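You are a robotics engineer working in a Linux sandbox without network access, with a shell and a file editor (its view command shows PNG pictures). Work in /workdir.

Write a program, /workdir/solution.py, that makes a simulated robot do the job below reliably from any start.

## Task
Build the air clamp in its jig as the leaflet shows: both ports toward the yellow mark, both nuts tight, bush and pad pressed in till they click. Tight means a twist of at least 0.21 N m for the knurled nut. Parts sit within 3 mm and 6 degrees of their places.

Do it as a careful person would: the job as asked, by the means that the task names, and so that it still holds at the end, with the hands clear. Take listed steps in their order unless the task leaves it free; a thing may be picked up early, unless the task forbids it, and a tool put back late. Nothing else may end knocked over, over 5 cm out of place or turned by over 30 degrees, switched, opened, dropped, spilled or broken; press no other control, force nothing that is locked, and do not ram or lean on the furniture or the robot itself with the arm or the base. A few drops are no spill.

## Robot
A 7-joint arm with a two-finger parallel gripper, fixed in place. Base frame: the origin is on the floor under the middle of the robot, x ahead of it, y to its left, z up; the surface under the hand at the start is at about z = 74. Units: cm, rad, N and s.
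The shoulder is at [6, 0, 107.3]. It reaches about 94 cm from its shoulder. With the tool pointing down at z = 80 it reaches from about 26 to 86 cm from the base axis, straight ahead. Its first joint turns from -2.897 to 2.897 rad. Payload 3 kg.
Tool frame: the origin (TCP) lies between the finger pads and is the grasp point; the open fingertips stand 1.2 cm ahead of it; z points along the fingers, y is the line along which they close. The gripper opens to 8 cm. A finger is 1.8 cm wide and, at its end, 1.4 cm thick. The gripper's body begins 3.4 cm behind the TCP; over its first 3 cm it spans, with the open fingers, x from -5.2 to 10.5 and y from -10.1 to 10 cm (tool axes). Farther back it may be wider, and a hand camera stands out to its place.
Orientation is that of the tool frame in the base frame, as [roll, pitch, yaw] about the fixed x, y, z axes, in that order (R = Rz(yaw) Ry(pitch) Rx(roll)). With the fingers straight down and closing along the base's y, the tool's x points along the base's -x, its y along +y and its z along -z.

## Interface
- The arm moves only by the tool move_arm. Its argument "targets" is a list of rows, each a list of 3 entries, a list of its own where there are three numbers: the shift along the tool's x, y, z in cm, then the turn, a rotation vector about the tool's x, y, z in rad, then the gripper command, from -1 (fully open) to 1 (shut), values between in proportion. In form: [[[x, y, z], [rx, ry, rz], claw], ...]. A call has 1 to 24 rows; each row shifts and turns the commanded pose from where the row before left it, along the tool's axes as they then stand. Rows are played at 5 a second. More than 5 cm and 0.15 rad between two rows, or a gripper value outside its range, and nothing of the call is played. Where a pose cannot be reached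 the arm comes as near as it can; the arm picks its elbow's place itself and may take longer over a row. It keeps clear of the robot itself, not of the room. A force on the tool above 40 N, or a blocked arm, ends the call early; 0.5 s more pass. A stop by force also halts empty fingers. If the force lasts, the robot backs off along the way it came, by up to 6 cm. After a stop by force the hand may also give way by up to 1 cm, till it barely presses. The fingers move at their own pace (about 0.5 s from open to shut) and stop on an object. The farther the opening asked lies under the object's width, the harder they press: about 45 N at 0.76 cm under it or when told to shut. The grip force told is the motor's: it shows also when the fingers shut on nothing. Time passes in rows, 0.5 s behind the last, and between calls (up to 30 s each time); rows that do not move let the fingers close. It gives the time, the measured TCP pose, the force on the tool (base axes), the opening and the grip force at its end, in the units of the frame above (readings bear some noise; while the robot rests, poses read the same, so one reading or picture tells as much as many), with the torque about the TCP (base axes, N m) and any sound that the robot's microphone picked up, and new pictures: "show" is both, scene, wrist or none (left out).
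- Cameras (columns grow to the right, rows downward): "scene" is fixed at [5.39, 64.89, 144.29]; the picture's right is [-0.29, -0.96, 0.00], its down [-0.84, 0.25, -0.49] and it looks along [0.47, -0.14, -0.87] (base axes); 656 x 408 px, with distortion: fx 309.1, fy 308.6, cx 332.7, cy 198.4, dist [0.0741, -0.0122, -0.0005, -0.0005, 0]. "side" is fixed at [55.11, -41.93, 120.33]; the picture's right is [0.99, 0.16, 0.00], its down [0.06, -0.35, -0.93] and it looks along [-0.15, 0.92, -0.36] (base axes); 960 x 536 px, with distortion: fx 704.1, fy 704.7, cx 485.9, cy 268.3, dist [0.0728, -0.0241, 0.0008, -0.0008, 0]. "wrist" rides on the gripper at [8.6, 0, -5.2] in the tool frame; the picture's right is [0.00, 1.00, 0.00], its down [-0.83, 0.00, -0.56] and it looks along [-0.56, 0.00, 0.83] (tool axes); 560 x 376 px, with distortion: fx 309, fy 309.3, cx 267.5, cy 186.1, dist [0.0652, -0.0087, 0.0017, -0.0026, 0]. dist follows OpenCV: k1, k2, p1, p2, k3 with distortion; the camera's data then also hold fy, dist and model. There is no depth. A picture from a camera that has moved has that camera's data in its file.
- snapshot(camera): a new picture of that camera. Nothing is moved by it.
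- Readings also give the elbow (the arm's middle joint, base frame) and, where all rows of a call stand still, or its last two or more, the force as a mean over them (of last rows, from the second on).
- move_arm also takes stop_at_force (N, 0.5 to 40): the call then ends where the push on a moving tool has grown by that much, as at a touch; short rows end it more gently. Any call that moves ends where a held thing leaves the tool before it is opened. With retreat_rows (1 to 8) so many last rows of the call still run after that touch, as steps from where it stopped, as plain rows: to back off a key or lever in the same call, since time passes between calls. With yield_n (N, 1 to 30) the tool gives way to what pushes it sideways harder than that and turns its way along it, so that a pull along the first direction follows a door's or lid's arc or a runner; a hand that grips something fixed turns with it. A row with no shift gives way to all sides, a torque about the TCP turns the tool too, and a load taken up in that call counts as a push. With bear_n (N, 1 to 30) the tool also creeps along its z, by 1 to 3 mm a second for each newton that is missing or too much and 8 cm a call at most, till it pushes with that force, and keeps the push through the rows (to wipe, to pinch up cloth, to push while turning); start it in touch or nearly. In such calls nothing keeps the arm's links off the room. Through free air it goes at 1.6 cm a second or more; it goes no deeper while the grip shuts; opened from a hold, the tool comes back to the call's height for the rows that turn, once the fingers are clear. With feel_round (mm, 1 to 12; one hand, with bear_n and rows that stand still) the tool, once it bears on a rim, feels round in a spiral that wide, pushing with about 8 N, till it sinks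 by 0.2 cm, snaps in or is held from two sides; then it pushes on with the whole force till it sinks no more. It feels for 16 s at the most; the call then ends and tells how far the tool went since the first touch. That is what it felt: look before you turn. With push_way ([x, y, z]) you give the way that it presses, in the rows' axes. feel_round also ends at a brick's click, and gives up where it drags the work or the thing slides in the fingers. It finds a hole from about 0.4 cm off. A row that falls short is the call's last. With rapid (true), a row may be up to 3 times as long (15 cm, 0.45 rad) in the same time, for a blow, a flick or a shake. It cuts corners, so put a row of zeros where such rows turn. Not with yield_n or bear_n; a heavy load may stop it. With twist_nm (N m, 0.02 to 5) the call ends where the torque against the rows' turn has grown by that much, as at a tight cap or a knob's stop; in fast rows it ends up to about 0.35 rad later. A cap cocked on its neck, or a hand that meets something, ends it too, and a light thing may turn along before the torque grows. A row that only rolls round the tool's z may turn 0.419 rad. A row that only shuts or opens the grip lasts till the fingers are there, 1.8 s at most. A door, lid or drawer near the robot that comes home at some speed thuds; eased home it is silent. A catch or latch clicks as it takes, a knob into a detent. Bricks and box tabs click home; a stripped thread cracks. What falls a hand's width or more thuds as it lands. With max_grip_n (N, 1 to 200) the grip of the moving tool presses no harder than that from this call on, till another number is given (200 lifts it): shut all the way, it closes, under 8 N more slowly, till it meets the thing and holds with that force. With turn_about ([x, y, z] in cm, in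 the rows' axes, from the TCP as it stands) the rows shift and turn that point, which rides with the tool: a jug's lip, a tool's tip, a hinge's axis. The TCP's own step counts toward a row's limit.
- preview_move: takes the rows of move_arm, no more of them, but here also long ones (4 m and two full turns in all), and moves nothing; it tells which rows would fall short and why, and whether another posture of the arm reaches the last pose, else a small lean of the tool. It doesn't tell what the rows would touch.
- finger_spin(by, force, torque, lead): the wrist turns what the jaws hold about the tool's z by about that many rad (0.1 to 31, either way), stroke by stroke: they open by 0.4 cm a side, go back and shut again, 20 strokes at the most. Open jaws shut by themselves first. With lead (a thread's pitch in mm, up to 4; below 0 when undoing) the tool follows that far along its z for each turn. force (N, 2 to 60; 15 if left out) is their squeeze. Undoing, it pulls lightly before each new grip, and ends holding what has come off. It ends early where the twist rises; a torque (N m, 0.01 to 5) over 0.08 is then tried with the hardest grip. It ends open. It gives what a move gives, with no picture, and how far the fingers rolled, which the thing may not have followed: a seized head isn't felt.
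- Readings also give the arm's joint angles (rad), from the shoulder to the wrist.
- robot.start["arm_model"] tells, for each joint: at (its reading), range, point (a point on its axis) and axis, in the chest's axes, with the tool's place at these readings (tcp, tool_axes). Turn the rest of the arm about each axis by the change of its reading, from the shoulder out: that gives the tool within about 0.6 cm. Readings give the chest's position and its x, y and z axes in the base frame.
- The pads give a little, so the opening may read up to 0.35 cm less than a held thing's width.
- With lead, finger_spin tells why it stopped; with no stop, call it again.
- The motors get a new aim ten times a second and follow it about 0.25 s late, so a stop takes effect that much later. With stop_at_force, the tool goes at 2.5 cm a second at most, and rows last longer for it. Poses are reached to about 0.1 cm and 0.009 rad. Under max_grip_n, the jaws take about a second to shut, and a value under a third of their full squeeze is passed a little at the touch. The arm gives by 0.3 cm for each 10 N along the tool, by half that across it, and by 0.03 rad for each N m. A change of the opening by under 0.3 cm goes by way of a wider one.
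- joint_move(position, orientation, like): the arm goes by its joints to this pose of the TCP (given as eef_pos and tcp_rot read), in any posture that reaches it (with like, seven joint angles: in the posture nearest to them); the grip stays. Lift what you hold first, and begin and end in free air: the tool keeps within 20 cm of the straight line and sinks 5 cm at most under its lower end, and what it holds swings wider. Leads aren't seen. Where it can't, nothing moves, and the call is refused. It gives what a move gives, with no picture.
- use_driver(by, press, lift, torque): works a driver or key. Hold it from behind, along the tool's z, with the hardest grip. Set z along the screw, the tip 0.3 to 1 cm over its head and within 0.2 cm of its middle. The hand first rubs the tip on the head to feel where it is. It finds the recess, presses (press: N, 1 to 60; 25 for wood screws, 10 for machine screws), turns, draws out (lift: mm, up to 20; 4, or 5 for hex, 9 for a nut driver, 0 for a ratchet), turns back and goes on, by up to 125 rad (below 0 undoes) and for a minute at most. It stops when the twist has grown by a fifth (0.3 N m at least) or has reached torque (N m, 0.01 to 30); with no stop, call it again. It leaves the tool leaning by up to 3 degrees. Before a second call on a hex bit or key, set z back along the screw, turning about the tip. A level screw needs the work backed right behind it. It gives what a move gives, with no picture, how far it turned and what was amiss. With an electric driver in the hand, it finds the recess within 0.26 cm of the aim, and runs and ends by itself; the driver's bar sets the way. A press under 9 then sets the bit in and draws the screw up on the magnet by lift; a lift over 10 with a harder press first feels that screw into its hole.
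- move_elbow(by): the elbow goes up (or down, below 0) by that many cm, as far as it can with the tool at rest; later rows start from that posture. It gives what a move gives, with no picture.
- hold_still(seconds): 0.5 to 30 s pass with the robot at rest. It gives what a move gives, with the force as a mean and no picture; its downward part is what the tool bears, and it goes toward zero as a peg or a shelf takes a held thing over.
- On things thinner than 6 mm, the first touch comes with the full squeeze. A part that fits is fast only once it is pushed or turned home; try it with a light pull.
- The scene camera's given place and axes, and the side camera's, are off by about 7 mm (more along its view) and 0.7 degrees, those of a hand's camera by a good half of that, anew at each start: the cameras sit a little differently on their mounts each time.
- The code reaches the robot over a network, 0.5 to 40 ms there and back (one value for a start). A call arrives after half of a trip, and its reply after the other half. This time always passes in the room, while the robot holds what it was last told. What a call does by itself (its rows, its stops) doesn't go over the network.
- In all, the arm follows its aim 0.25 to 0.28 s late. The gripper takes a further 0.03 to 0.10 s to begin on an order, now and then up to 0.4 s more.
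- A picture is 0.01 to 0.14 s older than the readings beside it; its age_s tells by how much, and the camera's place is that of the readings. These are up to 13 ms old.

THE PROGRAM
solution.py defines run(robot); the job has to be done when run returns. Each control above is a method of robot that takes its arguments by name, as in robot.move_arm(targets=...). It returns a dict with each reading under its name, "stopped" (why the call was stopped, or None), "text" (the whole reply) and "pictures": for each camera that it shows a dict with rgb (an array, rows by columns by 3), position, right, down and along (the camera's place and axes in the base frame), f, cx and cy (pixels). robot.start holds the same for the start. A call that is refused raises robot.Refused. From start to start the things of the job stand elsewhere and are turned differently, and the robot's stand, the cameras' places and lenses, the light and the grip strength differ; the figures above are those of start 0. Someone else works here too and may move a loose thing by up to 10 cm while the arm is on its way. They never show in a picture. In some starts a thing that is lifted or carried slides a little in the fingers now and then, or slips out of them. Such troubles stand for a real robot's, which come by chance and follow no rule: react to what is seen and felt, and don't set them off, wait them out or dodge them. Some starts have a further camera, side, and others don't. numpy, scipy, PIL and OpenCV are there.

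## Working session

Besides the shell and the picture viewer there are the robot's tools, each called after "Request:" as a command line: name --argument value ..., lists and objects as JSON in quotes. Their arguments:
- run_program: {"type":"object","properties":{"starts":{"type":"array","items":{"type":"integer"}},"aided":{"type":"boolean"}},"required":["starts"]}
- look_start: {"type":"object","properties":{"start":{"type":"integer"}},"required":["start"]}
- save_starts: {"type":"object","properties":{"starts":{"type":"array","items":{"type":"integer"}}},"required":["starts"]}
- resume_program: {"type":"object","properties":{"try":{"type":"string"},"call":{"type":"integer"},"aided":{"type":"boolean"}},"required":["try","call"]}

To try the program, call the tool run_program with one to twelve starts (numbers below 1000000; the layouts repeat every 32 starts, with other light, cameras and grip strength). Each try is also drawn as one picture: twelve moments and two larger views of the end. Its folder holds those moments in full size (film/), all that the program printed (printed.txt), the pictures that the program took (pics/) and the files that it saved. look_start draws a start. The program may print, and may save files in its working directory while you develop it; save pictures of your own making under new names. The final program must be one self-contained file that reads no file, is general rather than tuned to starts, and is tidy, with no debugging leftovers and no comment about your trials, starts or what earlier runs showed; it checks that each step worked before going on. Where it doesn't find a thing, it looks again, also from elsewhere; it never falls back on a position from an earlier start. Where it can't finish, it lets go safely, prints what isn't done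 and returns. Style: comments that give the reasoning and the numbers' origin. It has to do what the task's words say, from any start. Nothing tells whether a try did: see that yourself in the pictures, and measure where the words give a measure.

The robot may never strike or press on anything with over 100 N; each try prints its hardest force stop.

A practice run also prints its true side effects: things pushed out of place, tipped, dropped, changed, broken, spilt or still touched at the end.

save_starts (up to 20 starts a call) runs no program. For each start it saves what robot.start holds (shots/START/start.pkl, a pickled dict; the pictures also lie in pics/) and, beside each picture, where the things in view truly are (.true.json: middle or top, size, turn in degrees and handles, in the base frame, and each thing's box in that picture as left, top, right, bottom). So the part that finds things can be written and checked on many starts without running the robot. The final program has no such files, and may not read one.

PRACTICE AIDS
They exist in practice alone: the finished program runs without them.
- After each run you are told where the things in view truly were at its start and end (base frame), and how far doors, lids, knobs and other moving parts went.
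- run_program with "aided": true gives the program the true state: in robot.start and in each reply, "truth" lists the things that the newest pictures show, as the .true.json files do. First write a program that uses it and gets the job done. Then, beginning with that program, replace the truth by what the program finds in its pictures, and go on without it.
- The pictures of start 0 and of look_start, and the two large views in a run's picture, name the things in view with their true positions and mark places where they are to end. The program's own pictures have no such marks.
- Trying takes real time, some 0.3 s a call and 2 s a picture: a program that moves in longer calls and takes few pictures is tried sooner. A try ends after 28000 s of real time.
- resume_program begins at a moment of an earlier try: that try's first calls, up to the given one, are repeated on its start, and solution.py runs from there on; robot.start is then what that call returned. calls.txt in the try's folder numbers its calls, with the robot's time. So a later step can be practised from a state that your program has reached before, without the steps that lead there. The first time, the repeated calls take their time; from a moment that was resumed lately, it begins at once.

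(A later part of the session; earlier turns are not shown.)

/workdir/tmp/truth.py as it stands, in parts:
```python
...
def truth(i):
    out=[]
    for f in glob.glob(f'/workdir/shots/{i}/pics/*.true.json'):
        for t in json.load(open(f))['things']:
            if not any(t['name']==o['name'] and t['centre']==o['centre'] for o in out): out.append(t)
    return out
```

```bash
cd /workdir && ls -la . src tmp runs | head -120 && cat src/a_geometry.py
```

```text
.:
total 60
drwxr-xr-x  8 agent agent  4096 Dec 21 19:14 .
drwxr-xr-x 22 root  root   4096 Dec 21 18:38 ..
drwxr-xr-x  2 agent agent  4096 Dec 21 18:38 pics
drwxr-xr-x 18 agent agent  4096 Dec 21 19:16 runs
drwxr-xr-x 34 agent agent  4096 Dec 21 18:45 shots
-rw-r--r--  1 agent agent 28394 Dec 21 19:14 solution.py
drwxr-xr-x  2 agent agent  4096 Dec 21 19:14 src
drwxr-xr-x  3 agent agent  4096 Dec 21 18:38 start0
drwxr-xr-x  2 agent agent  4096 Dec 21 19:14 tmp

runs:
total 72
drwxr-xr-x 18 agent agent 4096 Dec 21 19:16 .
drwxr-xr-x  8 agent agent 4096 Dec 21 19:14 ..
drwxr-xr-x  4 agent agent 4096 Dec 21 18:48 003_start0
drwxr-xr-x  4 agent agent 4096 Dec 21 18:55 004_start0
drwxr-xr-x  4 agent agent 4096 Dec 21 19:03 005_start0
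drwxr-xr-x  4 agent agent 4096 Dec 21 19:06 006_start0
drwxr-xr-x  4 agent agent 4096 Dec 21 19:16 007_start32
drwxr-xr-x  4 agent agent 4096 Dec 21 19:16 007_start33
drwxr-xr-x  4 agent agent 4096 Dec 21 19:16 007_start34
drwxr-xr-x  4 agent agent 4096 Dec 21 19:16 007_start35
drwxr-xr-x  4 agent agent 4096 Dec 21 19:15 007_start36
drwxr-xr-x  4 agent agent 4096 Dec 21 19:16 007_start37
drwxr-xr-x  4 agent agent 4096 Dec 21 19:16 007_start38
drwxr-xr-x  4 agent agent 4096 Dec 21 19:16 007_start39
drwxr-xr-x  4 agent agent 4096 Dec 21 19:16 007_start40
drwxr-xr-x  4 agent agent 4096 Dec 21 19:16 007_start41
drwxr-xr-x  4 agent agent 4096 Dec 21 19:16 007_start42
drwxr-xr-x  4 agent agent 4096 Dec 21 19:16 007_start43

src:
total 44
drwxr-xr-x 2 agent agent  4096 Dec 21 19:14 .
drwxr-xr-x 8 agent agent  4096 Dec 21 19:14 ..
-rw-r--r-- 1 agent agent 11429 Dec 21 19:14 a_geometry.py
-rw-r--r-- 1 agent agent 11537 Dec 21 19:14 b_vision.py
-rw-r--r-- 1 agent agent  4097 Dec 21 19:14 c_arm.py
-rw-r--r-- 1 agent agent  1331 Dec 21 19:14 dev_survey.py

tmp:
total 19044
drwxr-xr-x 2 agent agent    4096 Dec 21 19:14 .
drwxr-xr-x 8 agent agent    4096 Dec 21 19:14 ..
-rw-r--r-- 1 agent agent 2863270 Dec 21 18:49 a.png
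-rw-r--r-- 1 agent agent 2351165 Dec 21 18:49 b.png
-rw-r--r-- 1 agent agent    3311 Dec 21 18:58 ba.py
-rw-r--r-- 1 agent agent 2199198 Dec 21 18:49 c.png
-rw-r--r-- 1 agent agent 1496029 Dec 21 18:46 g.png
-rw-r--r-- 1 agent agent    1338 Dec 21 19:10 h1.py
-rw-r--r-- 1 agent agent     176 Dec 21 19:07 he.npy
-rw-r--r-- 1 agent agent    1030 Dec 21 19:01 k1.py
-rw-r--r-- 1 agent agent 1420617 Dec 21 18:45 leaf.png
-rw-r--r-- 1 agent agent     573 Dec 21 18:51 m1.py
-rw-r--r-- 1 agent agent    3085 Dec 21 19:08 m10.py
-rw-r--r-- 1 agent agent     568 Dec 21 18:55 m2.py
-rw-r--r-- 1 agent agent    1754 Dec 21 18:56 m3.py
-rw-r--r-- 1 agent agent     888 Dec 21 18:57 m4.py
-rw-r--r-- 1 agent agent     717 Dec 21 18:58 m5.py
-rw-r--r-- 1 agent agent     935 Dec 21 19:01 m6.py
-rw-r--r-- 1 agent agent     892 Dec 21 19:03 m7.py
-rw-r--r-- 1 agent agent    1244 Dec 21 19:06 m8.py
-rw-r--r-- 1 agent agent     953 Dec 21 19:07 m9.py
-rw-r--r-- 1 agent agent 2531727 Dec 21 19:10 o.png
-rw-r--r-- 1 agent agent 3248559 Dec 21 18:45 sc0.png
-rw-r--r-- 1 agent agent 3285126 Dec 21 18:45 sc1.png
-rw-r--r-- 1 agent agent     350 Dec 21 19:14 t1.py
-rw-r--r-- 1 agent agent     289 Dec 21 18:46 truth.py
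-rw-r--r-- 1 agent agent    4687 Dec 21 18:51 vis.py
"""Builds the air clamp in its jig, in the leaflet's order.

Everything is located with the wrist camera, by fitting the parts' outlines to its pictures. The
camera's mounting error is first calibrated on the jig. Each part is looked at before it is
gripped, measured again in the fingers, lowered by feel and checked once it is let go.
Units: cm, rad, N. Part sizes were measured in calibrated close-ups of the parts.
"""
import cv2
import numpy as np
from scipy.spatial.transform import Rotation

UP = np.array([0.0, 0.0, 1.0])
BENCH_Z = 74.0                               # given; refined by the calibration
SHOULDER = np.array([6.0, 0.0, 107.3])       # given
TIP, PAD_HALF, PALM = 1.2, 0.9, 3.4          # given: fingertips ahead, half a finger, body behind


class Trouble(Exception):
    """A step did not work out."""


# ------------------------------------------------------------------------------------ geometry

def rotation(vector):
    return Rotation.from_rotvec(vector).as_matrix()


def turn_z(angle):
    c, s = np.cos(angle), np.sin(angle)
    return np.array([[c, -s, 0.0], [s, c, 0.0], [0.0, 0.0, 1.0]])


def wrap(angle):
    return (angle + np.pi) % (2 * np.pi) - np.pi


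def polar(angle, radius=1.0):
    return np.array([radius * np.cos(angle), radius * np.sin(angle), 0.0])


def bearing(point):
    """Direction of a point as seen from the shoulder."""
    return np.arctan2(point[1] - SHOULDER[1], point[0] - SHOULDER[0])


def apart(a, b):
    """Horizontal distance."""
    return float(np.hypot(a[0] - b[0], a[1] - b[1]))


class Pose:
    """A rigid transform: place p and axes R (as columns)."""

    def __init__(self, p=(0.0, 0.0, 0.0), R=np.eye(3)):
        self.p, self.R = np.array(p, float), np.array(R, float)

    def __matmul__(self, other):
        return Pose(self.apply(other.p), self.R @ other.R)

    def inverse(self):
        return Pose(-self.p @ self.R, self.R.T)

    def apply(self, points):
        return np.asarray(points, float) @ self.R.T + self.p

    def local(self, points):
        return (np.asarray(points, float) - self.p) @ self.R

    def shifted(self, by):
        return Pose(self.p + by, self.R)

    def nudged(self, twist):
        """Shifted by twist[:3] and turned about its own origin by twist[3:], in the outer axes."""
        return Pose(self.p + twist[:3], rotation(twist[3:]) @ self.R)

    @property
    def yaw(self):
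        return np.arctan2(self.R[1, 0], self.R[0, 0])

    @property
    def tilt(self):
        return np.arccos(np.clip(self.R[2, 2], -1.0, 1.0))


def standing(x, y, z, yaw=0.0):
    return Pose((x, y, z), turn_z(yaw))


def tool_axes(heading, lean=0.0):
    """Fingers down with the camera looking toward `heading`; `lean` tips them that way too."""
    return turn_z(heading) @ rotation([0.0, -lean, 0.0]) @ np.diag([-1.0, 1.0, -1.0])


def heading_of(R):
    return np.arctan2(-R[0, 1], R[1, 1])


# -------------------------------------------------------------------------------------- shapes

class Shape:
    """A rigid thing made of upright tubes and boxes, with the edges that a picture shows of it.

    tubes: (x, y, bore radius, radius, z0, z1, chamfer); boxes: (x0, x1, y0, y1, z0, z1).
    dark_boxes show their outline only; of blank_boxes no edge is used. marks are further lines.
    """

    def __init__(self, tubes=(), boxes=(), dark_boxes=(), blank_boxes=(), bores=(), marks=(),
                 spacing=0.25):
        self.tubes = np.array(tubes, float).reshape(-1, 7)
        self.boxes = np.array([*boxes, *dark_boxes, *blank_boxes], float).reshape(-1, 6)
        self.spacing = spacing
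        curves = [self._line(a, b) for a, b in marks]
        curves += [self._circle(*bore) for bore in bores]
        for x, y, bore, radius, z0, z1, chamfer in self.tubes:
            half = chamfer / 2                       # a chamfered rim shows at its middle
            for z in (z0 + half, z1 - half):
                curves.append(self._circle(x, y, z, radius - half))
                if bore:
                    curves.append(self._circle(x, y, z, bore + half))
        for box in boxes:
            curves += [self._line(a, b) for a, b, _, _ in self._box_edges(box)]
        self._fixed = curves
        self._dark = [(self._line(a, b), a, n, m)
                      for box in dark_boxes for a, b, n, m in self._box_edges(box)]
        corners = [(x + s * r, y + s * r, z) for x, y, _, r, z0, z1, _ in self.tubes
                   for s, z in ((-1, z0), (1, z1))]
        corners += [tuple(box[k::2]) for box in self.boxes for k in (0, 1)]
        corners += [end for mark in marks for end in mark]
        self.low, self.high = np.min(corners, axis=0), np.max(corners, axis=0)
        self.middle = (self.low + self.high) / 2
        self.reach = np.linalg.norm(self.high - self.low) / 2

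    def _line(self, a, b):
        a, b = np.array(a, float), np.array(b, float)
        length = np.linalg.norm(b - a)
        count = max(2, int(length / (1.6 * self.spacing)))
        share = (np.arange(count)[:, None] + 1.0) / (count + 1)
        return a + share * (b - a), np.tile((b - a) / length, (count, 1))

    def _circle(self, x, y, z, radius):
        count = int(np.clip(2 * np.pi * radius / self.spacing, 14, 44))
        a = np.linspace(0, 2 * np.pi, count, endpoint=False)
        return (np.c_[x + radius * np.cos(a), y + radius * np.sin(a), np.full(count, z)],
                np.c_[-np.sin(a), np.cos(a), np.zeros(count)])

    @staticmethod
    def _box_edges(box):
        """Each edge of some length, with the normals of the two faces that meet in it."""
        span, axes = np.reshape(box, (3, 2)).astype(float), np.eye(3)
        for k in range(3):
            if span[k, 1] - span[k, 0] < 0.95:
                continue
            i, j = (k + 1) % 3, (k + 2) % 3
            for u in (0, 1):
                for v in (0, 1):
                    base = axes[i] * span[i, u] + axes[j] * span[j, v]
                    yield (base + axes[k] * span[k, 0], base + axes[k] * span[k, 1],
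                           axes[i] * (2 * u - 1), axes[j] * (2 * v - 1))

    def edges(self, eye):
        """Points and tangents of the edges that `eye` sees, all in the shape's own axes."""
        curves = list(self._fixed)
        curves += [line for line, a, n, m in self._dark if ((eye - a) @ n) * ((eye - a) @ m) < 0]
        for x, y, _, radius, z0, z1, chamfer in self.tubes:
            distance = np.hypot(eye[0] - x, eye[1] - y)
            if z1 - z0 > 0.85 and distance > 1.5 * radius:
                toward, off = np.arctan2(eye[1] - y, eye[0] - x), np.arccos(radius / distance)
                for side in (-1, 1):
                    foot = np.array([x, y, 0.0]) + polar(toward + side * off, radius)
                    curves.append(self._line(foot + UP * (z0 + chamfer), foot + UP * (z1 - chamfer)))
        points, tangents = (np.vstack(c) for c in zip(*curves))
        shown = ~self.hides(points, eye, own=True)
        return points[shown], tangents[shown]

    def hides(self, points, eye, own=False):
        """Which points have this shape between them and the eye.

        For its own edges the shape is taken a little thinner, for other things a little thicker,
        so that no edge is looked for right beside the outline of something in front.
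        """
        ray = eye - points
        ray = np.where(np.abs(ray) < 1e-9, 1e-9, ray)
        hidden = np.zeros(len(points), bool)
        for x, y, bore, radius, z0, z1, chamfer in self.tubes:
            grow = -(0.02 + chamfer / 2) if own else 0.12
            grow_z = (-(0.01 + chamfer / 2), -(0.01 + chamfer / 2)) if own else (0.0, 0.12)
            ends = (np.array([[z0 - grow_z[0]], [z1 + grow_z[1]]]) - points[:, 2]) / ray[:, 2]
            t0, t1 = np.clip(ends.min(0), 0, 1), np.clip(ends.max(0), 0, 1)
            start, flat = points[:, :2] - (x, y), ray[:, :2]
            nearest = np.clip(-(start * flat).sum(1) / (flat * flat).sum(1), t0, t1)
            r = [np.hypot(*(start + t[:, None] * flat).T) for t in (nearest, t0, t1)]
            hit = (t1 > t0) & (r[0] < radius + grow)
            hidden |= hit & (np.maximum(r[1], r[2]) > bore - grow) if bore else hit
        for box in self.boxes:
            grow = -0.02 if own else 0.12
            a, b = (box[0::2] - grow - points) / ray, (box[1::2] + grow - points) / ray
            hidden |= np.maximum(np.minimum(a, b).max(1), 0) < np.minimum(np.maximum(a, b).min(1), 1)
        return hidden


def outline(x0, x1, y0, y1, z):
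    corners = [(x0, y0, z), (x1, y0, z), (x1, y1, z), (x0, y1, z)]
    return [(corners[k], corners[k - 1]) for k in range(4)]


def mirrored(x0, x1, *rest):
    return [(x0, x1, *rest), (-x1, -x0, *rest)]


# A part's origin is the middle of its underside. The ports, and the jig's yellow mark, lie at -y.
TIE = 4.4                                    # tie rods either side of the axis
PLATE = 1.0                                  # thickness of the jig's plate
SHAPES = {
    "jig": Shape(
        dark_boxes=mirrored(5.6, 6.6, -1.8, 1.8, PLATE, 1.7) + mirrored(2.8, 5.2, 2.6, 3.6, PLATE, 1.7)
        + mirrored(2.8, 5.2, -3.6, -2.6, PLATE, 1.7),
        blank_boxes=[(-9.15, 9.15, -5.75, 4.75, 0, PLATE)],
        marks=outline(-3.0, 3.0, -5.73, -4.2, PLATE) + outline(-9.14, 9.14, -5.74, 4.74, PLATE)),
    "rear block": Shape(
        boxes=[(-5.48, 5.48, -2.48, 2.48, 0, 1.97)], blank_boxes=[(-0.7, 0.7, -4.2, -2.5, 0.4, 1.8)],
        tubes=[(0, 0, 0, 1.95, 1.97, 2.5, 0.12), (0, 0, 0, 0.52, 2.5, 3.2, 0.1),
               (TIE, 0, 0, 0.38, 1.97, 13.2, 0.12), (-TIE, 0, 0, 0.38, 1.97, 13.2, 0.12)]),
    "front block": Shape(
        boxes=[(-5.48, 5.48, -2.48, 2.48, 0, 2.58)], blank_boxes=[(-0.7, 0.7, -4.2, -2.5, 0.8, 2.3)],
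        bores=[(0, 0, 2.58, 1.01), (TIE, 0, 2.58, 0.56), (-TIE, 0, 2.58, 0.56)]),
    "ring": Shape(tubes=[(0, 0, 0.62, 1.5, 0, 0.8, 0.08)], spacing=0.2),
    "barrel": Shape(tubes=[(0, 0, 2.06, 2.33, 0, 8.0, 0.05)]),
    "piston": Shape(tubes=[(0, 0, 0, 1.95, 0, 1.55, 0.08), (0, 0, 0, 0.58, 1.55, 12.6, 0.16)]),
    "spacer": Shape(tubes=[(0, 0, 0.61, 1.2, 0, 2.0, 0.04)], spacing=0.2),
    "bush": Shape(tubes=[(0, 0, 0, 0.9, 0, 1.4, 0.1), (0, 0, 0.61, 1.32, 1.4, 2.3, 0.08)], spacing=0.2),
    "washer": Shape(tubes=[(0, 0, 0.44, 1.15, 0, 0.4, 0.04)], spacing=0.15),
    "nut": Shape(tubes=[(0, 0, 0, 0.72, 0, 0.9, 0.1), (0, 0, 0.41, 1.48, 0.9, 1.8, 0.08)], spacing=0.2),
    "pad": Shape(tubes=[(0, 0, 0, 1.3, 0, 2.0, 0.14)], spacing=0.2),
    "holder": Shape(
        dark_boxes=[(-4.18, 4.18, -1.78, 1.78, 0, 0.78)],
        bores=[(2.2, 0, 2.33, 0.38), (-2.2, 0, 2.33, 0.38)]),
}


def finger_boxes(opening):
    """Both fingers in the tool's axes: the given tip, and the thicker shank behind it."""
    w = opening / 2
    boxes = [(-PAD_HALF, PAD_HALF, w, w + 1.45, -0.7, TIP), (-1.05, 1.05, w + 0.1, w + 2.0, -1.6, -0.7),
             (-1.05, 1.05, w + 0.1, w + 2.65, -PALM, -1.6)]
    return boxes + [(x0, x1, -y1, -y0, z0, z1) for x0, x1, y0, y1, z0, z1 in boxes]


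class Part:
    """A thing of the job. Its pose is in the base frame, or in the tool's while it is held."""

    def __init__(self, kind, pose):
        self.kind, self.shape, self.pose = kind, SHAPES[kind], pose
        self.held = False
        self.fitted = False                  # built into the clamp

    def world(self, tool):
        return tool @ self.pose if self.held else self.pose
```

```bash
cd /workdir && cat src/b_vision.py
```

```text
# -------------------------------------------------------------------------------------- vision

class Mount:
    """Where the wrist camera sits on the tool; shared by all views, so calibrating updates them."""

    def __init__(self, reading):
        picture = reading["pictures"]["wrist"]
        axes = np.c_[picture["right"], picture["down"], picture["along"]]
        camera = Pose(picture["position"], Rotation.from_matrix(axes).as_matrix())
        self.pose = tool_pose(reading).inverse() @ camera


def tool_pose(reading):
    return Pose(reading["eef_pos"], Rotation.from_euler("xyz", reading["tcp_rot"]).as_matrix())


class View:
    """One wrist picture with the tool's pose at that moment."""

    def __init__(self, reading, mount):
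        picture = reading["pictures"]["wrist"]
        self.mount, self.tool = mount, tool_pose(reading)
        self.fingers = Shape(blank_boxes=finger_boxes(reading["opening"]))
        self.focal = np.array([picture["f"], picture["fy"]])
        self.centre = np.array([picture["cx"], picture["cy"]])
        self.distortion = picture["dist"]
        image = cv2.GaussianBlur(picture["rgb"].astype(np.float32), (0, 0), 0.6)
        # Most of the brighter pixels show the grey bench: they set white balance and exposure.
        sample = image[::4, ::4].reshape(-1, 3)
        level = sample.sum(1)
        bench = np.median(sample[level >= np.percentile(level, 55)], axis=0)
        self.image = image / bench.astype(np.float32)
        self.size = np.array(image.shape[1::-1])

    @property
    def camera(self):
        return self.tool @ self.mount.pose

    def project(self, points):
        """Pixels of base-frame points; what lies behind or far beside the camera goes off-picture."""
        q = self.camera.local(points)
        depth = np.maximum(q[..., 2], 1e-3)
        x, y = np.clip(q[..., 0] / depth, -1.6, 1.6), np.clip(q[..., 1] / depth, -1.6, 1.6)
        k1, k2, p1, p2, _ = self.distortion
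        r2 = x * x + y * y
        radial = 1 + k1 * r2 + k2 * r2 * r2
        bent = np.stack([x * radial + 2 * p1 * x * y + p2 * (r2 + 2 * x * x),
                         y * radial + 2 * p2 * x * y + p1 * (r2 + 2 * y * y)], -1)
        return bent * self.focal + self.centre

    def inside(self, pixels, margin=4):
        return ((pixels > margin) & (pixels < self.size - 1 - margin)).all(-1)

    def clear(self, points, others=()):
        """Which points are in the picture and hidden neither by the fingers nor by other parts."""
        eye = self.camera.p
        shown = self.inside(self.project(points))
        if not shown.any():
            return shown
        shown &= ~self.fingers.hides(self.tool.local(points), self.tool.local(eye))
        rays = points - eye
        rays /= np.linalg.norm(rays, axis=1)[:, None]
        for other in others:
            pose = other.world(self.tool)
            middle = pose.apply(other.shape.middle) - eye
            if (middle @ middle - (rays @ middle) ** 2).min() < (other.shape.reach + 0.3) ** 2:
                shown &= ~other.shape.hides(pose.local(points), pose.local(eye))
        return shown

    def sample(self, pixels, mode=cv2.INTER_LINEAR):
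        grid = np.asarray(pixels, np.float32).reshape(len(pixels), -1, 2)
        values = cv2.remap(self.image, grid[..., 0], grid[..., 1], mode, borderMode=cv2.BORDER_REPLICATE)
        return values.reshape(*np.shape(pixels)[:-1], 3)

    def edge_offsets(self, pixels, normals, radius):
        """Distance along each normal to the likeliest edge within `radius` pixels, and its contrast."""
        step = 0.5
        t = np.arange(-radius - 1.0, radius + 1.01, step)
        line = pixels[:, None] + t[None, :, None] * normals[:, None]
        profile = self.sample(line, cv2.INTER_CUBIC)
        slope, t = np.linalg.norm(profile[:, 2:] - profile[:, :-2], axis=2), t[1:-1]
        peak = (slope[:, 1:-1] >= slope[:, :-2]) & (slope[:, 1:-1] > slope[:, 2:])
        merit = np.sqrt(slope[:, 1:-1]) * peak * np.exp(-0.8 * (t[1:-1] / radius) ** 2)
        rows, k = np.arange(len(pixels)), merit.argmax(1) + 1
        a, b, c = slope[rows, k - 1], slope[rows, k], slope[rows, k + 1]
        offset = t[k] + step * np.clip(0.5 * (a - c) / (a - 2 * b + c - 1e-9), -1, 1)
        return offset, b * peak[rows, k - 1]


FAINT_EDGE = 0.035        # contrast per pixel (bench = 1) that stands clear of grain and soft shadows
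ON_BENCH = (1.0, 1.0, 0, 0, 0, 0.2)          # how free a fit is in x, y, z and the turns about them


class Match:
    """A part's visible edge points in one view, and how far the picture's edges lie from them."""

    def __init__(self, part, view, others, radius):
        pose, camera = part.world(view.tool), view.camera
        points, tangents = part.shape.edges(pose.local(camera.p))
        points, tangents = pose.apply(points), tangents @ pose.R.T
        shown = view.clear(points, [other for other in others if other is not part])
        self.share = shown.mean() if len(shown) else 0.0
        self.count = int(shown.sum())
        self.points = points[shown]
        if not self.count:
            return
        self.pixels = view.project(self.points)
        along = view.project(self.points + 0.01 * tangents[shown]) - self.pixels
        normals = along[:, ::-1] * (-1, 1) / (np.linalg.norm(along, axis=1)[:, None] + 1e-12)
        self.offset, contrast = view.edge_offsets(self.pixels, normals, radius)
        self.found = contrast > FAINT_EDGE
        self.weight = self.found * np.minimum(contrast / 0.12, 1.0)
        # Pixels moved along the normal for each cm that a point moves in the base frame.
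        q = camera.local(self.points)
        flat = normals * view.focal / q[:, 2:]
        self.gradient = np.c_[flat, -(flat * q[:, :2]).sum(1) / q[:, 2]] @ camera.R.T

    def jacobian(self, frame, origin):
        """Pixels per unit of a twist about `origin`, given in the axes `frame`."""
        return np.c_[self.gradient @ frame, np.cross(self.points - origin, self.gradient) @ frame]


def fit(parts, views, others=(), freedom=ON_BENCH, radii=(6, 4, 2.5, 1.5, 1.5), mount_freedom=None):
    """Moves the parts until their outlines lie on the pictures' edges (robust Gauss-Newton).

    `freedom` is the spread expected about the first guess; 0 holds that coordinate. With
    `mount_freedom` the camera's mount is fitted along with them.
    """
    spread = np.concatenate([freedom] * len(parts) + [mount_freedom or (0,) * 6]).astype(float)
    free, moved = np.flatnonzero(spread), np.zeros(len(spread))
    for radius in radii:
        blocks, offsets, weights = [], [], []
        for k, part in enumerate(parts):
            for view in views:
                match = Match(part, view, others, radius)
                if match.count < 6:
                    continue
                block = np.zeros((match.count, len(spread)))
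                frame = view.tool.R if part.held else np.eye(3)
                block[:, 6 * k:6 * k + 6] = match.jacobian(frame, part.world(view.tool).p)
                block[:, -6:] = -match.jacobian(view.tool.R, view.camera.p)
                blocks.append(block[:, free])
                offsets.append(match.offset)
                weights.append(match.weight)
        if not blocks:
            return
        J, offset, weight = np.vstack(blocks), np.concatenate(offsets), np.concatenate(weights)
        # Neighbouring edge points share their errors, so each counts as if it were 1.5 px unsure.
        prior, step = (1.5 / spread[free]) ** 2, np.zeros(len(free))
        for scale in (radius, radius / 2, radius / 3, radius / 3):
            w = weight / (1 + ((offset - J @ step) / scale) ** 2) ** 2
            step = np.linalg.solve(J.T @ (J * w[:, None]) + np.diag(prior),
                                   J.T @ (w * offset) - prior * moved[free])
        twists = np.zeros(len(spread))
        twists[free] = step
        moved += twists
        for k, part in enumerate(parts):
            part.pose = part.pose.nudged(twists[6 * k:6 * k + 6])
        views[0].mount.pose = views[0].mount.pose.nudged(twists[-6:])


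def support(part, views, others=()):
    """Share of the part's visible outline that the pictures bear out, and how much of it is in view."""
    hits = count = seen = 0
    for view in views:
        match = Match(part, view, others, 2.0)
        if match.count:
            hits += (match.found & (np.abs(match.offset) < 1.0)).sum()
            count += match.count
            seen = max(seen, match.share)
    return hits / max(count, 1), seen


class Plan:
    """A regular grid on a level plane, onto which pictures are laid as if seen from above."""

    def __init__(self, middle, half, cell):
        self.cell, self.corner = cell, np.array(middle[:2], float) - half
        count = int(2 * half / cell)
        self.xy = self.corner + cell * np.stack(np.meshgrid(np.arange(count), np.arange(count)), -1)

    def lay(self, view, z):
        """The picture on the plane at height z, and where it covers that plane."""
        points = np.dstack([self.xy, np.full(self.xy.shape[:2], z)])
        pixels = view.project(points)
        covered = view.inside(pixels, 2)
        coarse = points[::3, ::3]
        hidden = view.fingers.hides(view.tool.local(coarse.reshape(-1, 3)), view.mount.pose.p)
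        hidden = cv2.dilate(hidden.reshape(coarse.shape[:2]).astype(np.uint8), np.ones((3, 3), np.uint8))
        covered &= cv2.resize(hidden, covered.shape[::-1], interpolation=cv2.INTER_NEAREST) == 0
        return view.sample(pixels), covered

    def blobs(self, mask, gap):
        """Middle, length, width and direction of each patch, gaps up to `gap` being closed."""
        kernel = cv2.getStructuringElement(cv2.MORPH_ELLIPSE, (int(gap / self.cell) | 1,) * 2)
        closed = cv2.morphologyEx(mask.astype(np.uint8), cv2.MORPH_CLOSE, kernel)
        for contour in cv2.findContours(closed, cv2.RETR_EXTERNAL, cv2.CHAIN_APPROX_SIMPLE)[0]:
            middle, (a, b), angle = cv2.minAreaRect(contour)
            yield (self.corner + self.cell * np.array(middle), self.cell * (max(a, b) + 1),
                   self.cell * (min(a, b) + 1), np.radians(angle) + (a < b) * np.pi / 2)


def colours(image):
    """Masks of the job's colours in a white-balanced picture, by ratios that shading leaves alone."""
    r, g, b = np.moveaxis(image + 0.02, -1, 0)
    return {
        "blue": (b > 1.45 * r) & (b > 1.08 * g),
        "red": (r > 2.1 * g) & (g < 1.45 * b),
        "orange": (r > 1.45 * g) & (g > 1.45 * b),
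        "yellow": (r < 1.45 * g) & (r > 0.95 * g) & (g > 1.28 * b),
        "black": np.maximum(np.maximum(r, g), b) < 0.36,
    }


def find_jig(view, bench_z):
    """The jig, if this view shows it: a yellow strip of the mark's size with the fences beside it."""
    plan = Plan(view.tool.p, 60.0, 0.2)
    image, covered = plan.lay(view, bench_z + PLATE)
    best, best_score = None, 0.5
    for middle, length, width, angle in plan.blobs(colours(image)["yellow"] & covered, 0.7):
        if not (4.5 < length < 7.5 and 1.0 < width < 2.6):
            continue
        for yaw in (angle + side + off for side in (0, np.pi) for off in (-0.07, 0, 0.07)):
            jig = Part("jig", standing(*(middle + polar(yaw + np.pi / 2, 4.96)[:2]), bench_z, yaw))
            fit([jig], [view], freedom=(1, 1, 0.7, 0, 0, 0.2), radii=(5, 4, 3, 2, 1.5))
            score, seen = support(jig, [view])
            if score > best_score and seen > 0.6:
                best, best_score = jig, score
    return best
```

```bash
cd /workdir && cat src/c_arm.py src/dev_survey.py; cat tmp/truth.py
```

```text
# ----------------------------------------------------------------------------------------- arm

HEADING_RANGE = (-1.55, 3.3)    # heading less bearing that keeps joint 7 well within its range
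SETTLE = 3                      # resting rows: the arm lags 0.3 s and a picture is 0.14 s old


def wrist_point(tool):
    """Where joints 5 and 6 meet: 20.7 behind the TCP and 8.8 toward the robot (from arm_model)."""
    z = tool.R[:, 2]
    outward = np.cross(polar(bearing(tool.p) + np.pi / 2), z)
    return tool.p - 20.7 * z + 8.8 * outward / np.linalg.norm(outward)


def stretch(tool):
    """Shoulder to wrist; 71.9 with the arm straight (from arm_model)."""
    return float(np.linalg.norm(wrist_point(tool) - SHOULDER))


def twist_of(tool):
    """The heading relative to the bearing, on the branch that joint 7 allows."""
    middle = sum(HEADING_RANGE) / 2
    return middle + wrap(heading_of(tool.R) - bearing(tool.p) - middle)


class Arm:
    """Moves the tool to poses in the base frame. `aim` is the commanded pose, `tool` the measured."""

    def __init__(self, robot):
        self.robot, self.reading = robot, robot.start
        self.mount = Mount(robot.start)
        self.aim, self.claw = self.tool, -1.0

    @property
    def tool(self):
        return tool_pose(self.reading)

    @property
    def opening(self):
        return self.reading["opening"]

    def take(self, reading, keeps_aim=False):
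        self.reading = reading
        if reading["stopped"] or not keeps_aim:
            self.aim = self.tool
        return reading

    def play(self, poses, look=False, rest=0, **options):
        """Runs through the poses, a row each. Returns why it stopped early, or None."""
        poses = list(poses)
        poses += [poses[-1] if poses else self.aim] * max(rest, SETTLE * look)
        while poses:
            rows = []
            for pose in poses[:24]:
                step = self.aim.inverse() @ pose
                rows.append([step.p.tolist(), Rotation.from_matrix(step.R).as_rotvec().tolist(), self.claw])
                self.aim = pose
            poses = poses[24:]
            if look and not poses:
                options["show"] = "wrist"
            if self.take(self.robot.move_arm(targets=rows, **options), keeps_aim=True)["stopped"]:
                return self.reading["stopped"]
        return None

    def line(self, goal, step=3.0, start=None):
        """Poses along the straight way to the goal; rows stay within 5 cm and 0.15 rad."""
        start = start or self.aim
        turn = Rotation.from_matrix(goal.R @ start.R.T).as_rotvec()
        count = int(max(np.linalg.norm(goal.p - start.p) / step, np.linalg.norm(turn) / 0.12)) + 1
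        return [start.nudged(np.r_[goal.p - start.p, turn] * k / count) for k in range(1, count + 1)]

    def swing(self, goal, start=None):
        """Poses round the shoulder to the goal, with the hand turning the way joint 7 can."""
        ends = []
        for pose in (start or self.aim, goal):
            lean = Rotation.from_matrix(tool_axes(heading_of(pose.R)).T @ pose.R).as_rotvec()
            ends.append(np.r_[bearing(pose.p), apart(pose.p, SHOULDER), pose.p[2], twist_of(pose), lean])
        a, b = ends
        way = np.hypot(np.linalg.norm(b[1:3] - a[1:3]), (b[0] - a[0]) * max(a[1], b[1]))
        turn = np.hypot(b[0] + b[3] - a[0] - a[3], np.linalg.norm(b[4:] - a[4:]))
        count = int(1.25 * max(way / 4.2, turn / 0.135)) + 1
        poses = []
        for k in range(1, count + 1):
            share = k / count
            s = a + (b - a) * (share - 0.2 * np.sin(2 * np.pi * share) / (2 * np.pi))   # eased ends
            place = SHOULDER * (1, 1, 0) + polar(s[0], s[1]) + UP * s[2]
            poses.append(Pose(place, tool_axes(s[0] + s[3]) @ rotation(s[4:])))
        return poses

    def view(self):
        """A picture from where the arm rests, taken with the last move if that asked for one."""
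        if "wrist" not in self.reading["pictures"] or self.reading["stopped"]:
            self.play([], look=True)
        return View(self.reading, self.mount)


def run(robot):
    import pickle
    arm = Arm(robot); log = []
    def shot(goal):
        stop = arm.play(arm.swing(goal), look=True)
        if stop: print('STOP', stop)
        v = arm.view(); log.append({k: x for k, x in arm.reading.items() if k != 'truth'}); return v
    def over(a, r, z=107, lean=-0.3, tw=0.0):
        return Pose(SHOULDER * (1, 1, 0) + polar(a, r) + UP * z, tool_axes(a + tw, lean))
    arm.play(arm.line(Pose([*arm.tool.p[:2], 110], arm.tool.R)))
    a0 = bearing(arm.tool.p); jig = None
    for da in (0, 0.5 * np.sign(0.7 - a0), -0.5 * np.sign(0.7 - a0), 1.0, -1.0):
        jig = find_jig(shot(over(a0 + da, 52, 110)), BENCH_Z)
        if jig: break
    n0 = len(log)
    a = bearing(jig.pose.p); r = apart(jig.pose.p, SHOULDER)
    print('jig', n0, jig.pose.p, jig.pose.yaw, a, r)
    for da, rr in ((-0.5, 46), (0, 44), (0.5, 46), (0.45, 66), (0.15, 66), (-0.15, 66), (-0.45, 66)):
        shot(over(a + da, rr))
    for tw, lean, d in ((0, -0.35, 26), (-1.3, 0.0, 29), (1.5, -0.1, 28), (3.0, -0.5, 26), (2.6, 0.05, 30)):
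        cam = Pose((0, 0, 0), tool_axes(a + tw, lean)) @ arm.mount.pose
        g = Pose(jig.pose.p + UP - d * cam.R[:, 2] - cam.p, tool_axes(a + tw, lean)); print(g.p, stretch(g))
        shot(g)
    pickle.dump((n0, jig.pose.p, jig.pose.yaw, log), open('log.pkl', 'wb'))
import json,glob,pickle,numpy as np
def truth(i):
    out=[]
    for f in glob.glob(f'/workdir/shots/{i}/pics/*.true.json'):
        for t in json.load(open(f))['things']:
            if not any(t['name']==o['name'] and t['centre']==o['centre'] for o in out): out.append(t)
    return out
```

```bash
cd /workdir && python3 - <<'E'
import sys; sys.path.insert(0,'tmp')
from truth import truth
for t in truth(0): print(t)
E
ls shots/0/pics; ls runs/007_start32 runs/007_start32/pics | head -50
```

```text
{'name': 'rear end block', 'centre': [32.3, 65.2, 80.6], 'size': [11.0, 6.7, 13.2], 'yaw': 78.0, 'tilt': 0, 'foot_top_z': [74.0, 87.2], 'box': [505, 99, 563, 167]}
{'name': 'buffer ring', 'centre': [38.7, 57.0, 74.4], 'size': [3.0, 3.0, 0.8], 'yaw': 3.0, 'tilt': 0, 'foot_top_z': [74.0, 74.8], 'box': [451, 171, 480, 194]}
{'name': 'cylinder barrel', 'centre': [41.4, 29.5, 78.0], 'size': [4.7, 4.7, 8.0], 'yaw': -158.0, 'tilt': 0, 'foot_top_z': [74.0, 82.0], 'box': [229, 182, 270, 251]}
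{'name': 'piston rod', 'centre': [21.5, 51.7, 80.3], 'size': [3.9, 3.9, 12.6], 'yaw': 136.0, 'tilt': 0, 'foot_top_z': [74.0, 86.6], 'box': [452, 7, 566, 73]}
{'name': 'stroke spacer', 'centre': [60.7, 27.0, 75.0], 'size': [2.4, 2.4, 2.0], 'yaw': -82.0, 'tilt': 0, 'foot_top_z': [74.0, 76.0], 'box': [232, 282, 248, 301]}
{'name': 'buffer ring', 'centre': [47.9, 55.6, 74.4], 'size': [3.0, 3.0, 0.8], 'yaw': 137.0, 'tilt': 0, 'foot_top_z': [74.0, 74.8], 'box': [421, 225, 445, 245]}
{'name': 'front end block', 'centre': [65.3, 32.6, 75.3], 'size': [11.0, 6.7, 2.6], 'yaw': 131.0, 'tilt': 0, 'foot_top_z': [74.0, 76.6], 'box': [237, 284, 304, 333]}
{'name': 'flat washer', 'centre': [56.0, 53.6, 76.0], 'size': [2.3, 2.3, 0.4], 'yaw': -69.0, 'tilt': 0, 'foot_top_z': [75.8, 76.2], 'box': [400, 275, 415, 279]}
{'name': 'flat washer', 'centre': [57.6, 49.5, 76.0], 'size': [2.3, 2.3, 0.4], 'yaw': -69.0, 'tilt': 0, 'foot_top_z': [75.8, 76.2], 'box': [372, 280, 387, 292]}
{'name': 'rod bush', 'centre': [31.0, 51.1, 75.1], 'size': [2.6, 2.6, 2.3], 'yaw': 93.0, 'tilt': 0, 'foot_top_z': [74.0, 76.3], 'box': [427, 118, 457, 145]}
{'name': 'pressure pad', 'centre': [80.5, 37.9, 75.0], 'size': [2.6, 2.6, 2.0], 'yaw': 173.0, 'tilt': 0, 'foot_top_z': [74.0, 76.0], 'box': [292, 347, 305, 363]}
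{'name': 'knurled nut', 'centre': [61.2, 43.3, 74.9], 'size': [3.0, 3.0, 1.8], 'yaw': 20.0, 'tilt': 0, 'foot_top_z': [74.0, 75.8], 'box': [327, 286, 346, 304]}
{'name': 'knurled nut', 'centre': [71.7, 38.6, 74.9], 'size': [3.0, 3.0, 1.8], 'yaw': 58.0, 'tilt': 0, 'foot_top_z': [74.0, 75.8], 'box': [297, 323, 313, 339]}
000_scene.json
000_scene.png
000_scene.true.json
000_side.json
000_side.png
000_side.true.json
000_wrist.json
000_wrist.png
000_wrist.true.json
runs/007_start32:
calls.txt
film
film.png
log.pkl
pics
printed.txt
solution.py

runs/007_start32/pics:
000_scene.json
000_scene.png
000_side.json
000_side.png
000_wrist.json
000_wrist.png
002_wrist.json
002_wrist.png
003_wrist.json
003_wrist.png
005_wrist.json
005_wrist.png
006_wrist.json
006_wrist.png
008_wrist.json
008_wrist.png
009_wrist.json
009_wrist.png
010_wrist.json
010_wrist.png
012_wrist.json
012_wrist.png
013_wrist.json
013_wrist.png
015_wrist.json
015_wrist.png
018_wrist.json
018_wrist.png
019_wrist.json
019_wrist.png
021_wrist.json
021_wrist.png
```

View /workdir/start0/pics/000_side.png

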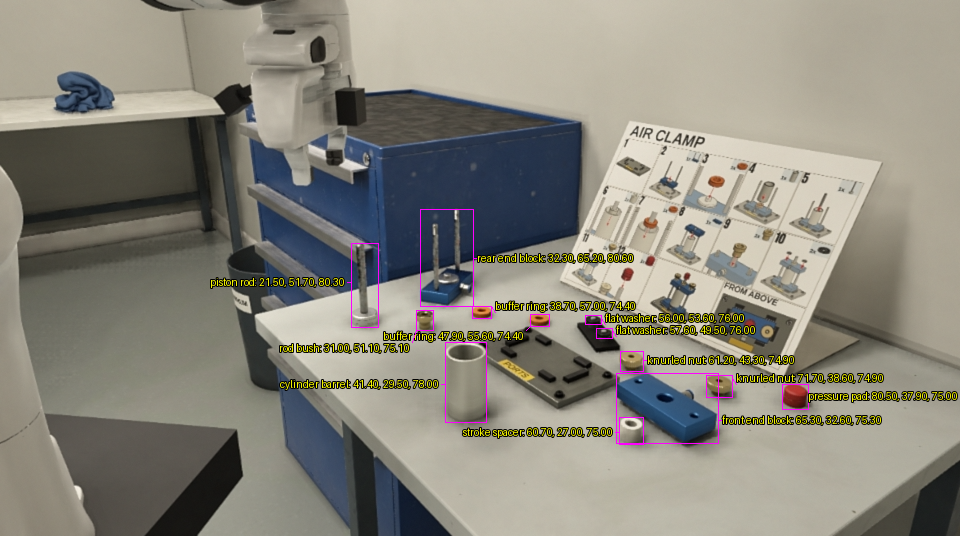

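View /workdir/tmp/leaf.png

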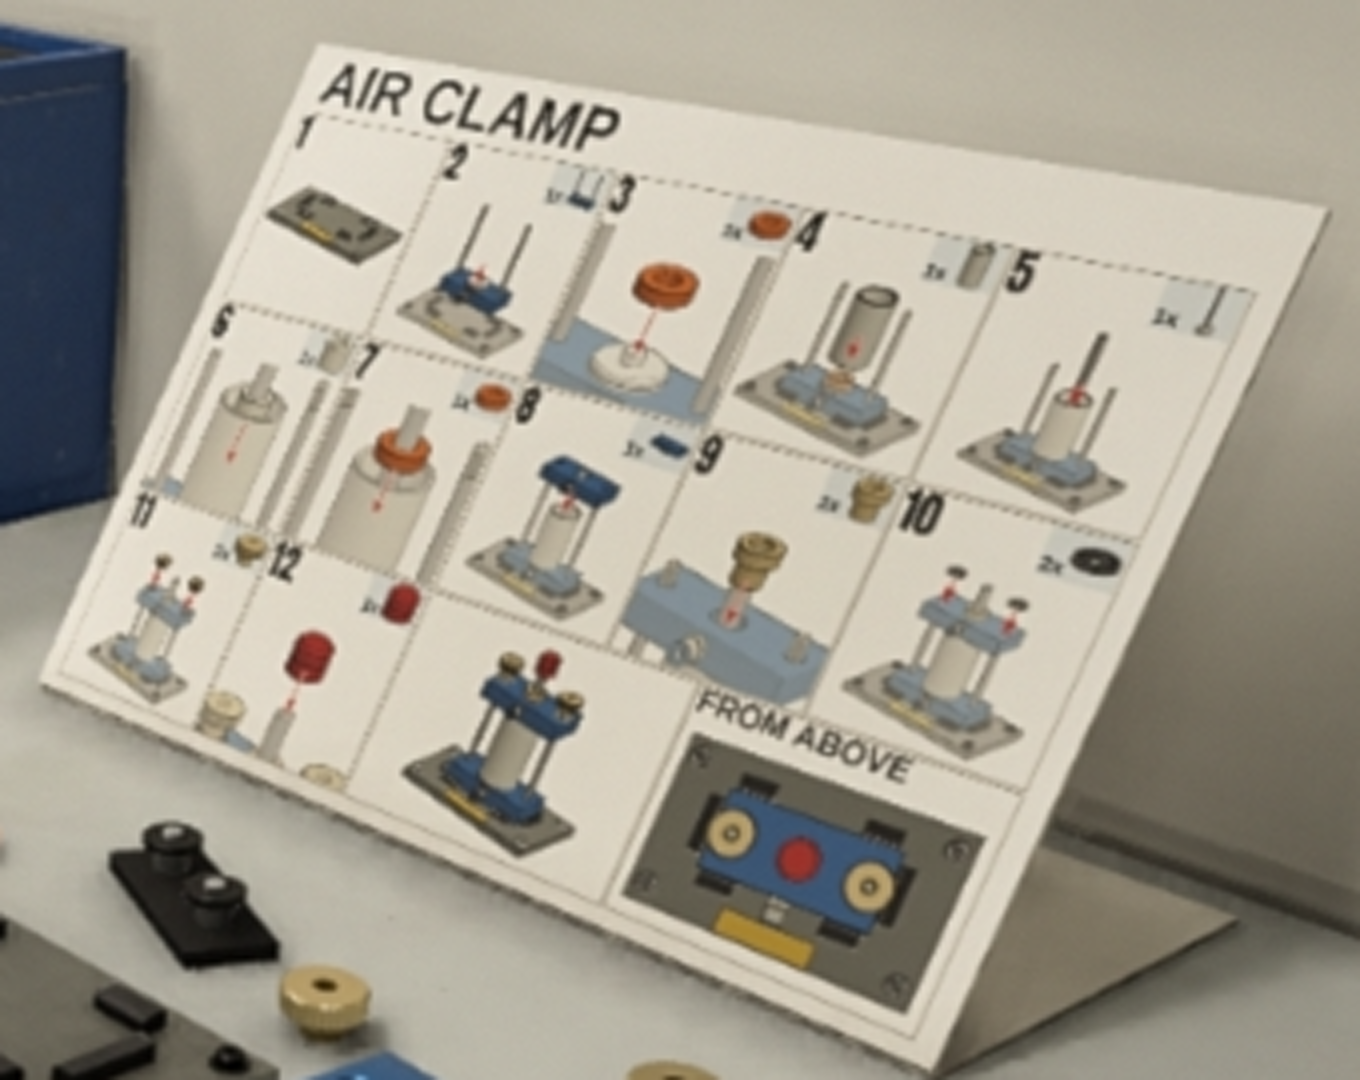

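```bash
cd /workdir && cat > tmp/common.py <<'E'
import sys, pickle, glob, json, time
sys.path.insert(0,'/workdir/tmp')
import numpy as np, cv2
np.set_printoptions(precision=2, suppress=True, linewidth=200)
def load(*mods):
    g={}
    src=''.join(open(f).read() for m in mods for f in sorted(glob.glob(f'/workdir/src/{m}_*.py')))
    open('/workdir/tmp/_cat.py','w').write(src)
    exec(compile(src,'/workdir/tmp/_cat.py','exec'),g)
    return g
def montage(ims, cols, path, scale=1.0):
    ims=[cv2.resize(i,None,fx=scale,fy=scale,interpolation=cv2.INTER_AREA if scale<1 else cv2.INTER_CUBIC) if scale!=1 else i for i in ims]
    h=max(i.shape[0] for i in ims); w=max(i.shape[1] for i in ims)
    rows=(len(ims)+cols-1)//cols
    out=np.zeros((rows*h,cols*w,3),np.uint8)
    for k,i in enumerate(ims):
        out[k//cols*h:k//cols*h+i.shape[0],k%cols*w:k%cols*w+i.shape[1]]=i
    cv2.imwrite(path,out[...,::-1])
from truth import truth
NAMES={'rear end block':'rear block','front end block':'front block','buffer ring':'ring','cylinder barrel':'barrel','piston rod':'piston','stroke spacer':'spacer','flat washer':'washer','rod bush':'bush','pressure pad':'pad','knurled nut':'nut'}
def true_parts(i):
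    out=[]
    for t in truth(i%32):
        k=NAMES.get(t['name'])
        if not k: continue
        c=np.array(t['centre'],float); yaw=np.radians(t['yaw'])
        if 'block' in k: c[:2]-=0.85*np.array([np.cos(yaw-np.pi/2),np.sin(yaw-np.pi/2)])
        c[2]=t['foot_top_z'][0]
        out.append((k,c,yaw))
    return out
E
python3 - <<'E'
import sys; sys.path.insert(0,'/workdir/tmp')
from common import *
n0,jp,jy,log=pickle.load(open('/workdir/runs/007_start35/log.pkl','rb'))
print(n0,len(log))
montage([r['pictures']['wrist']['rgb'] for r in log][-12:],3,'/workdir/tmp/o.png')
E
```

```text
2 14
```

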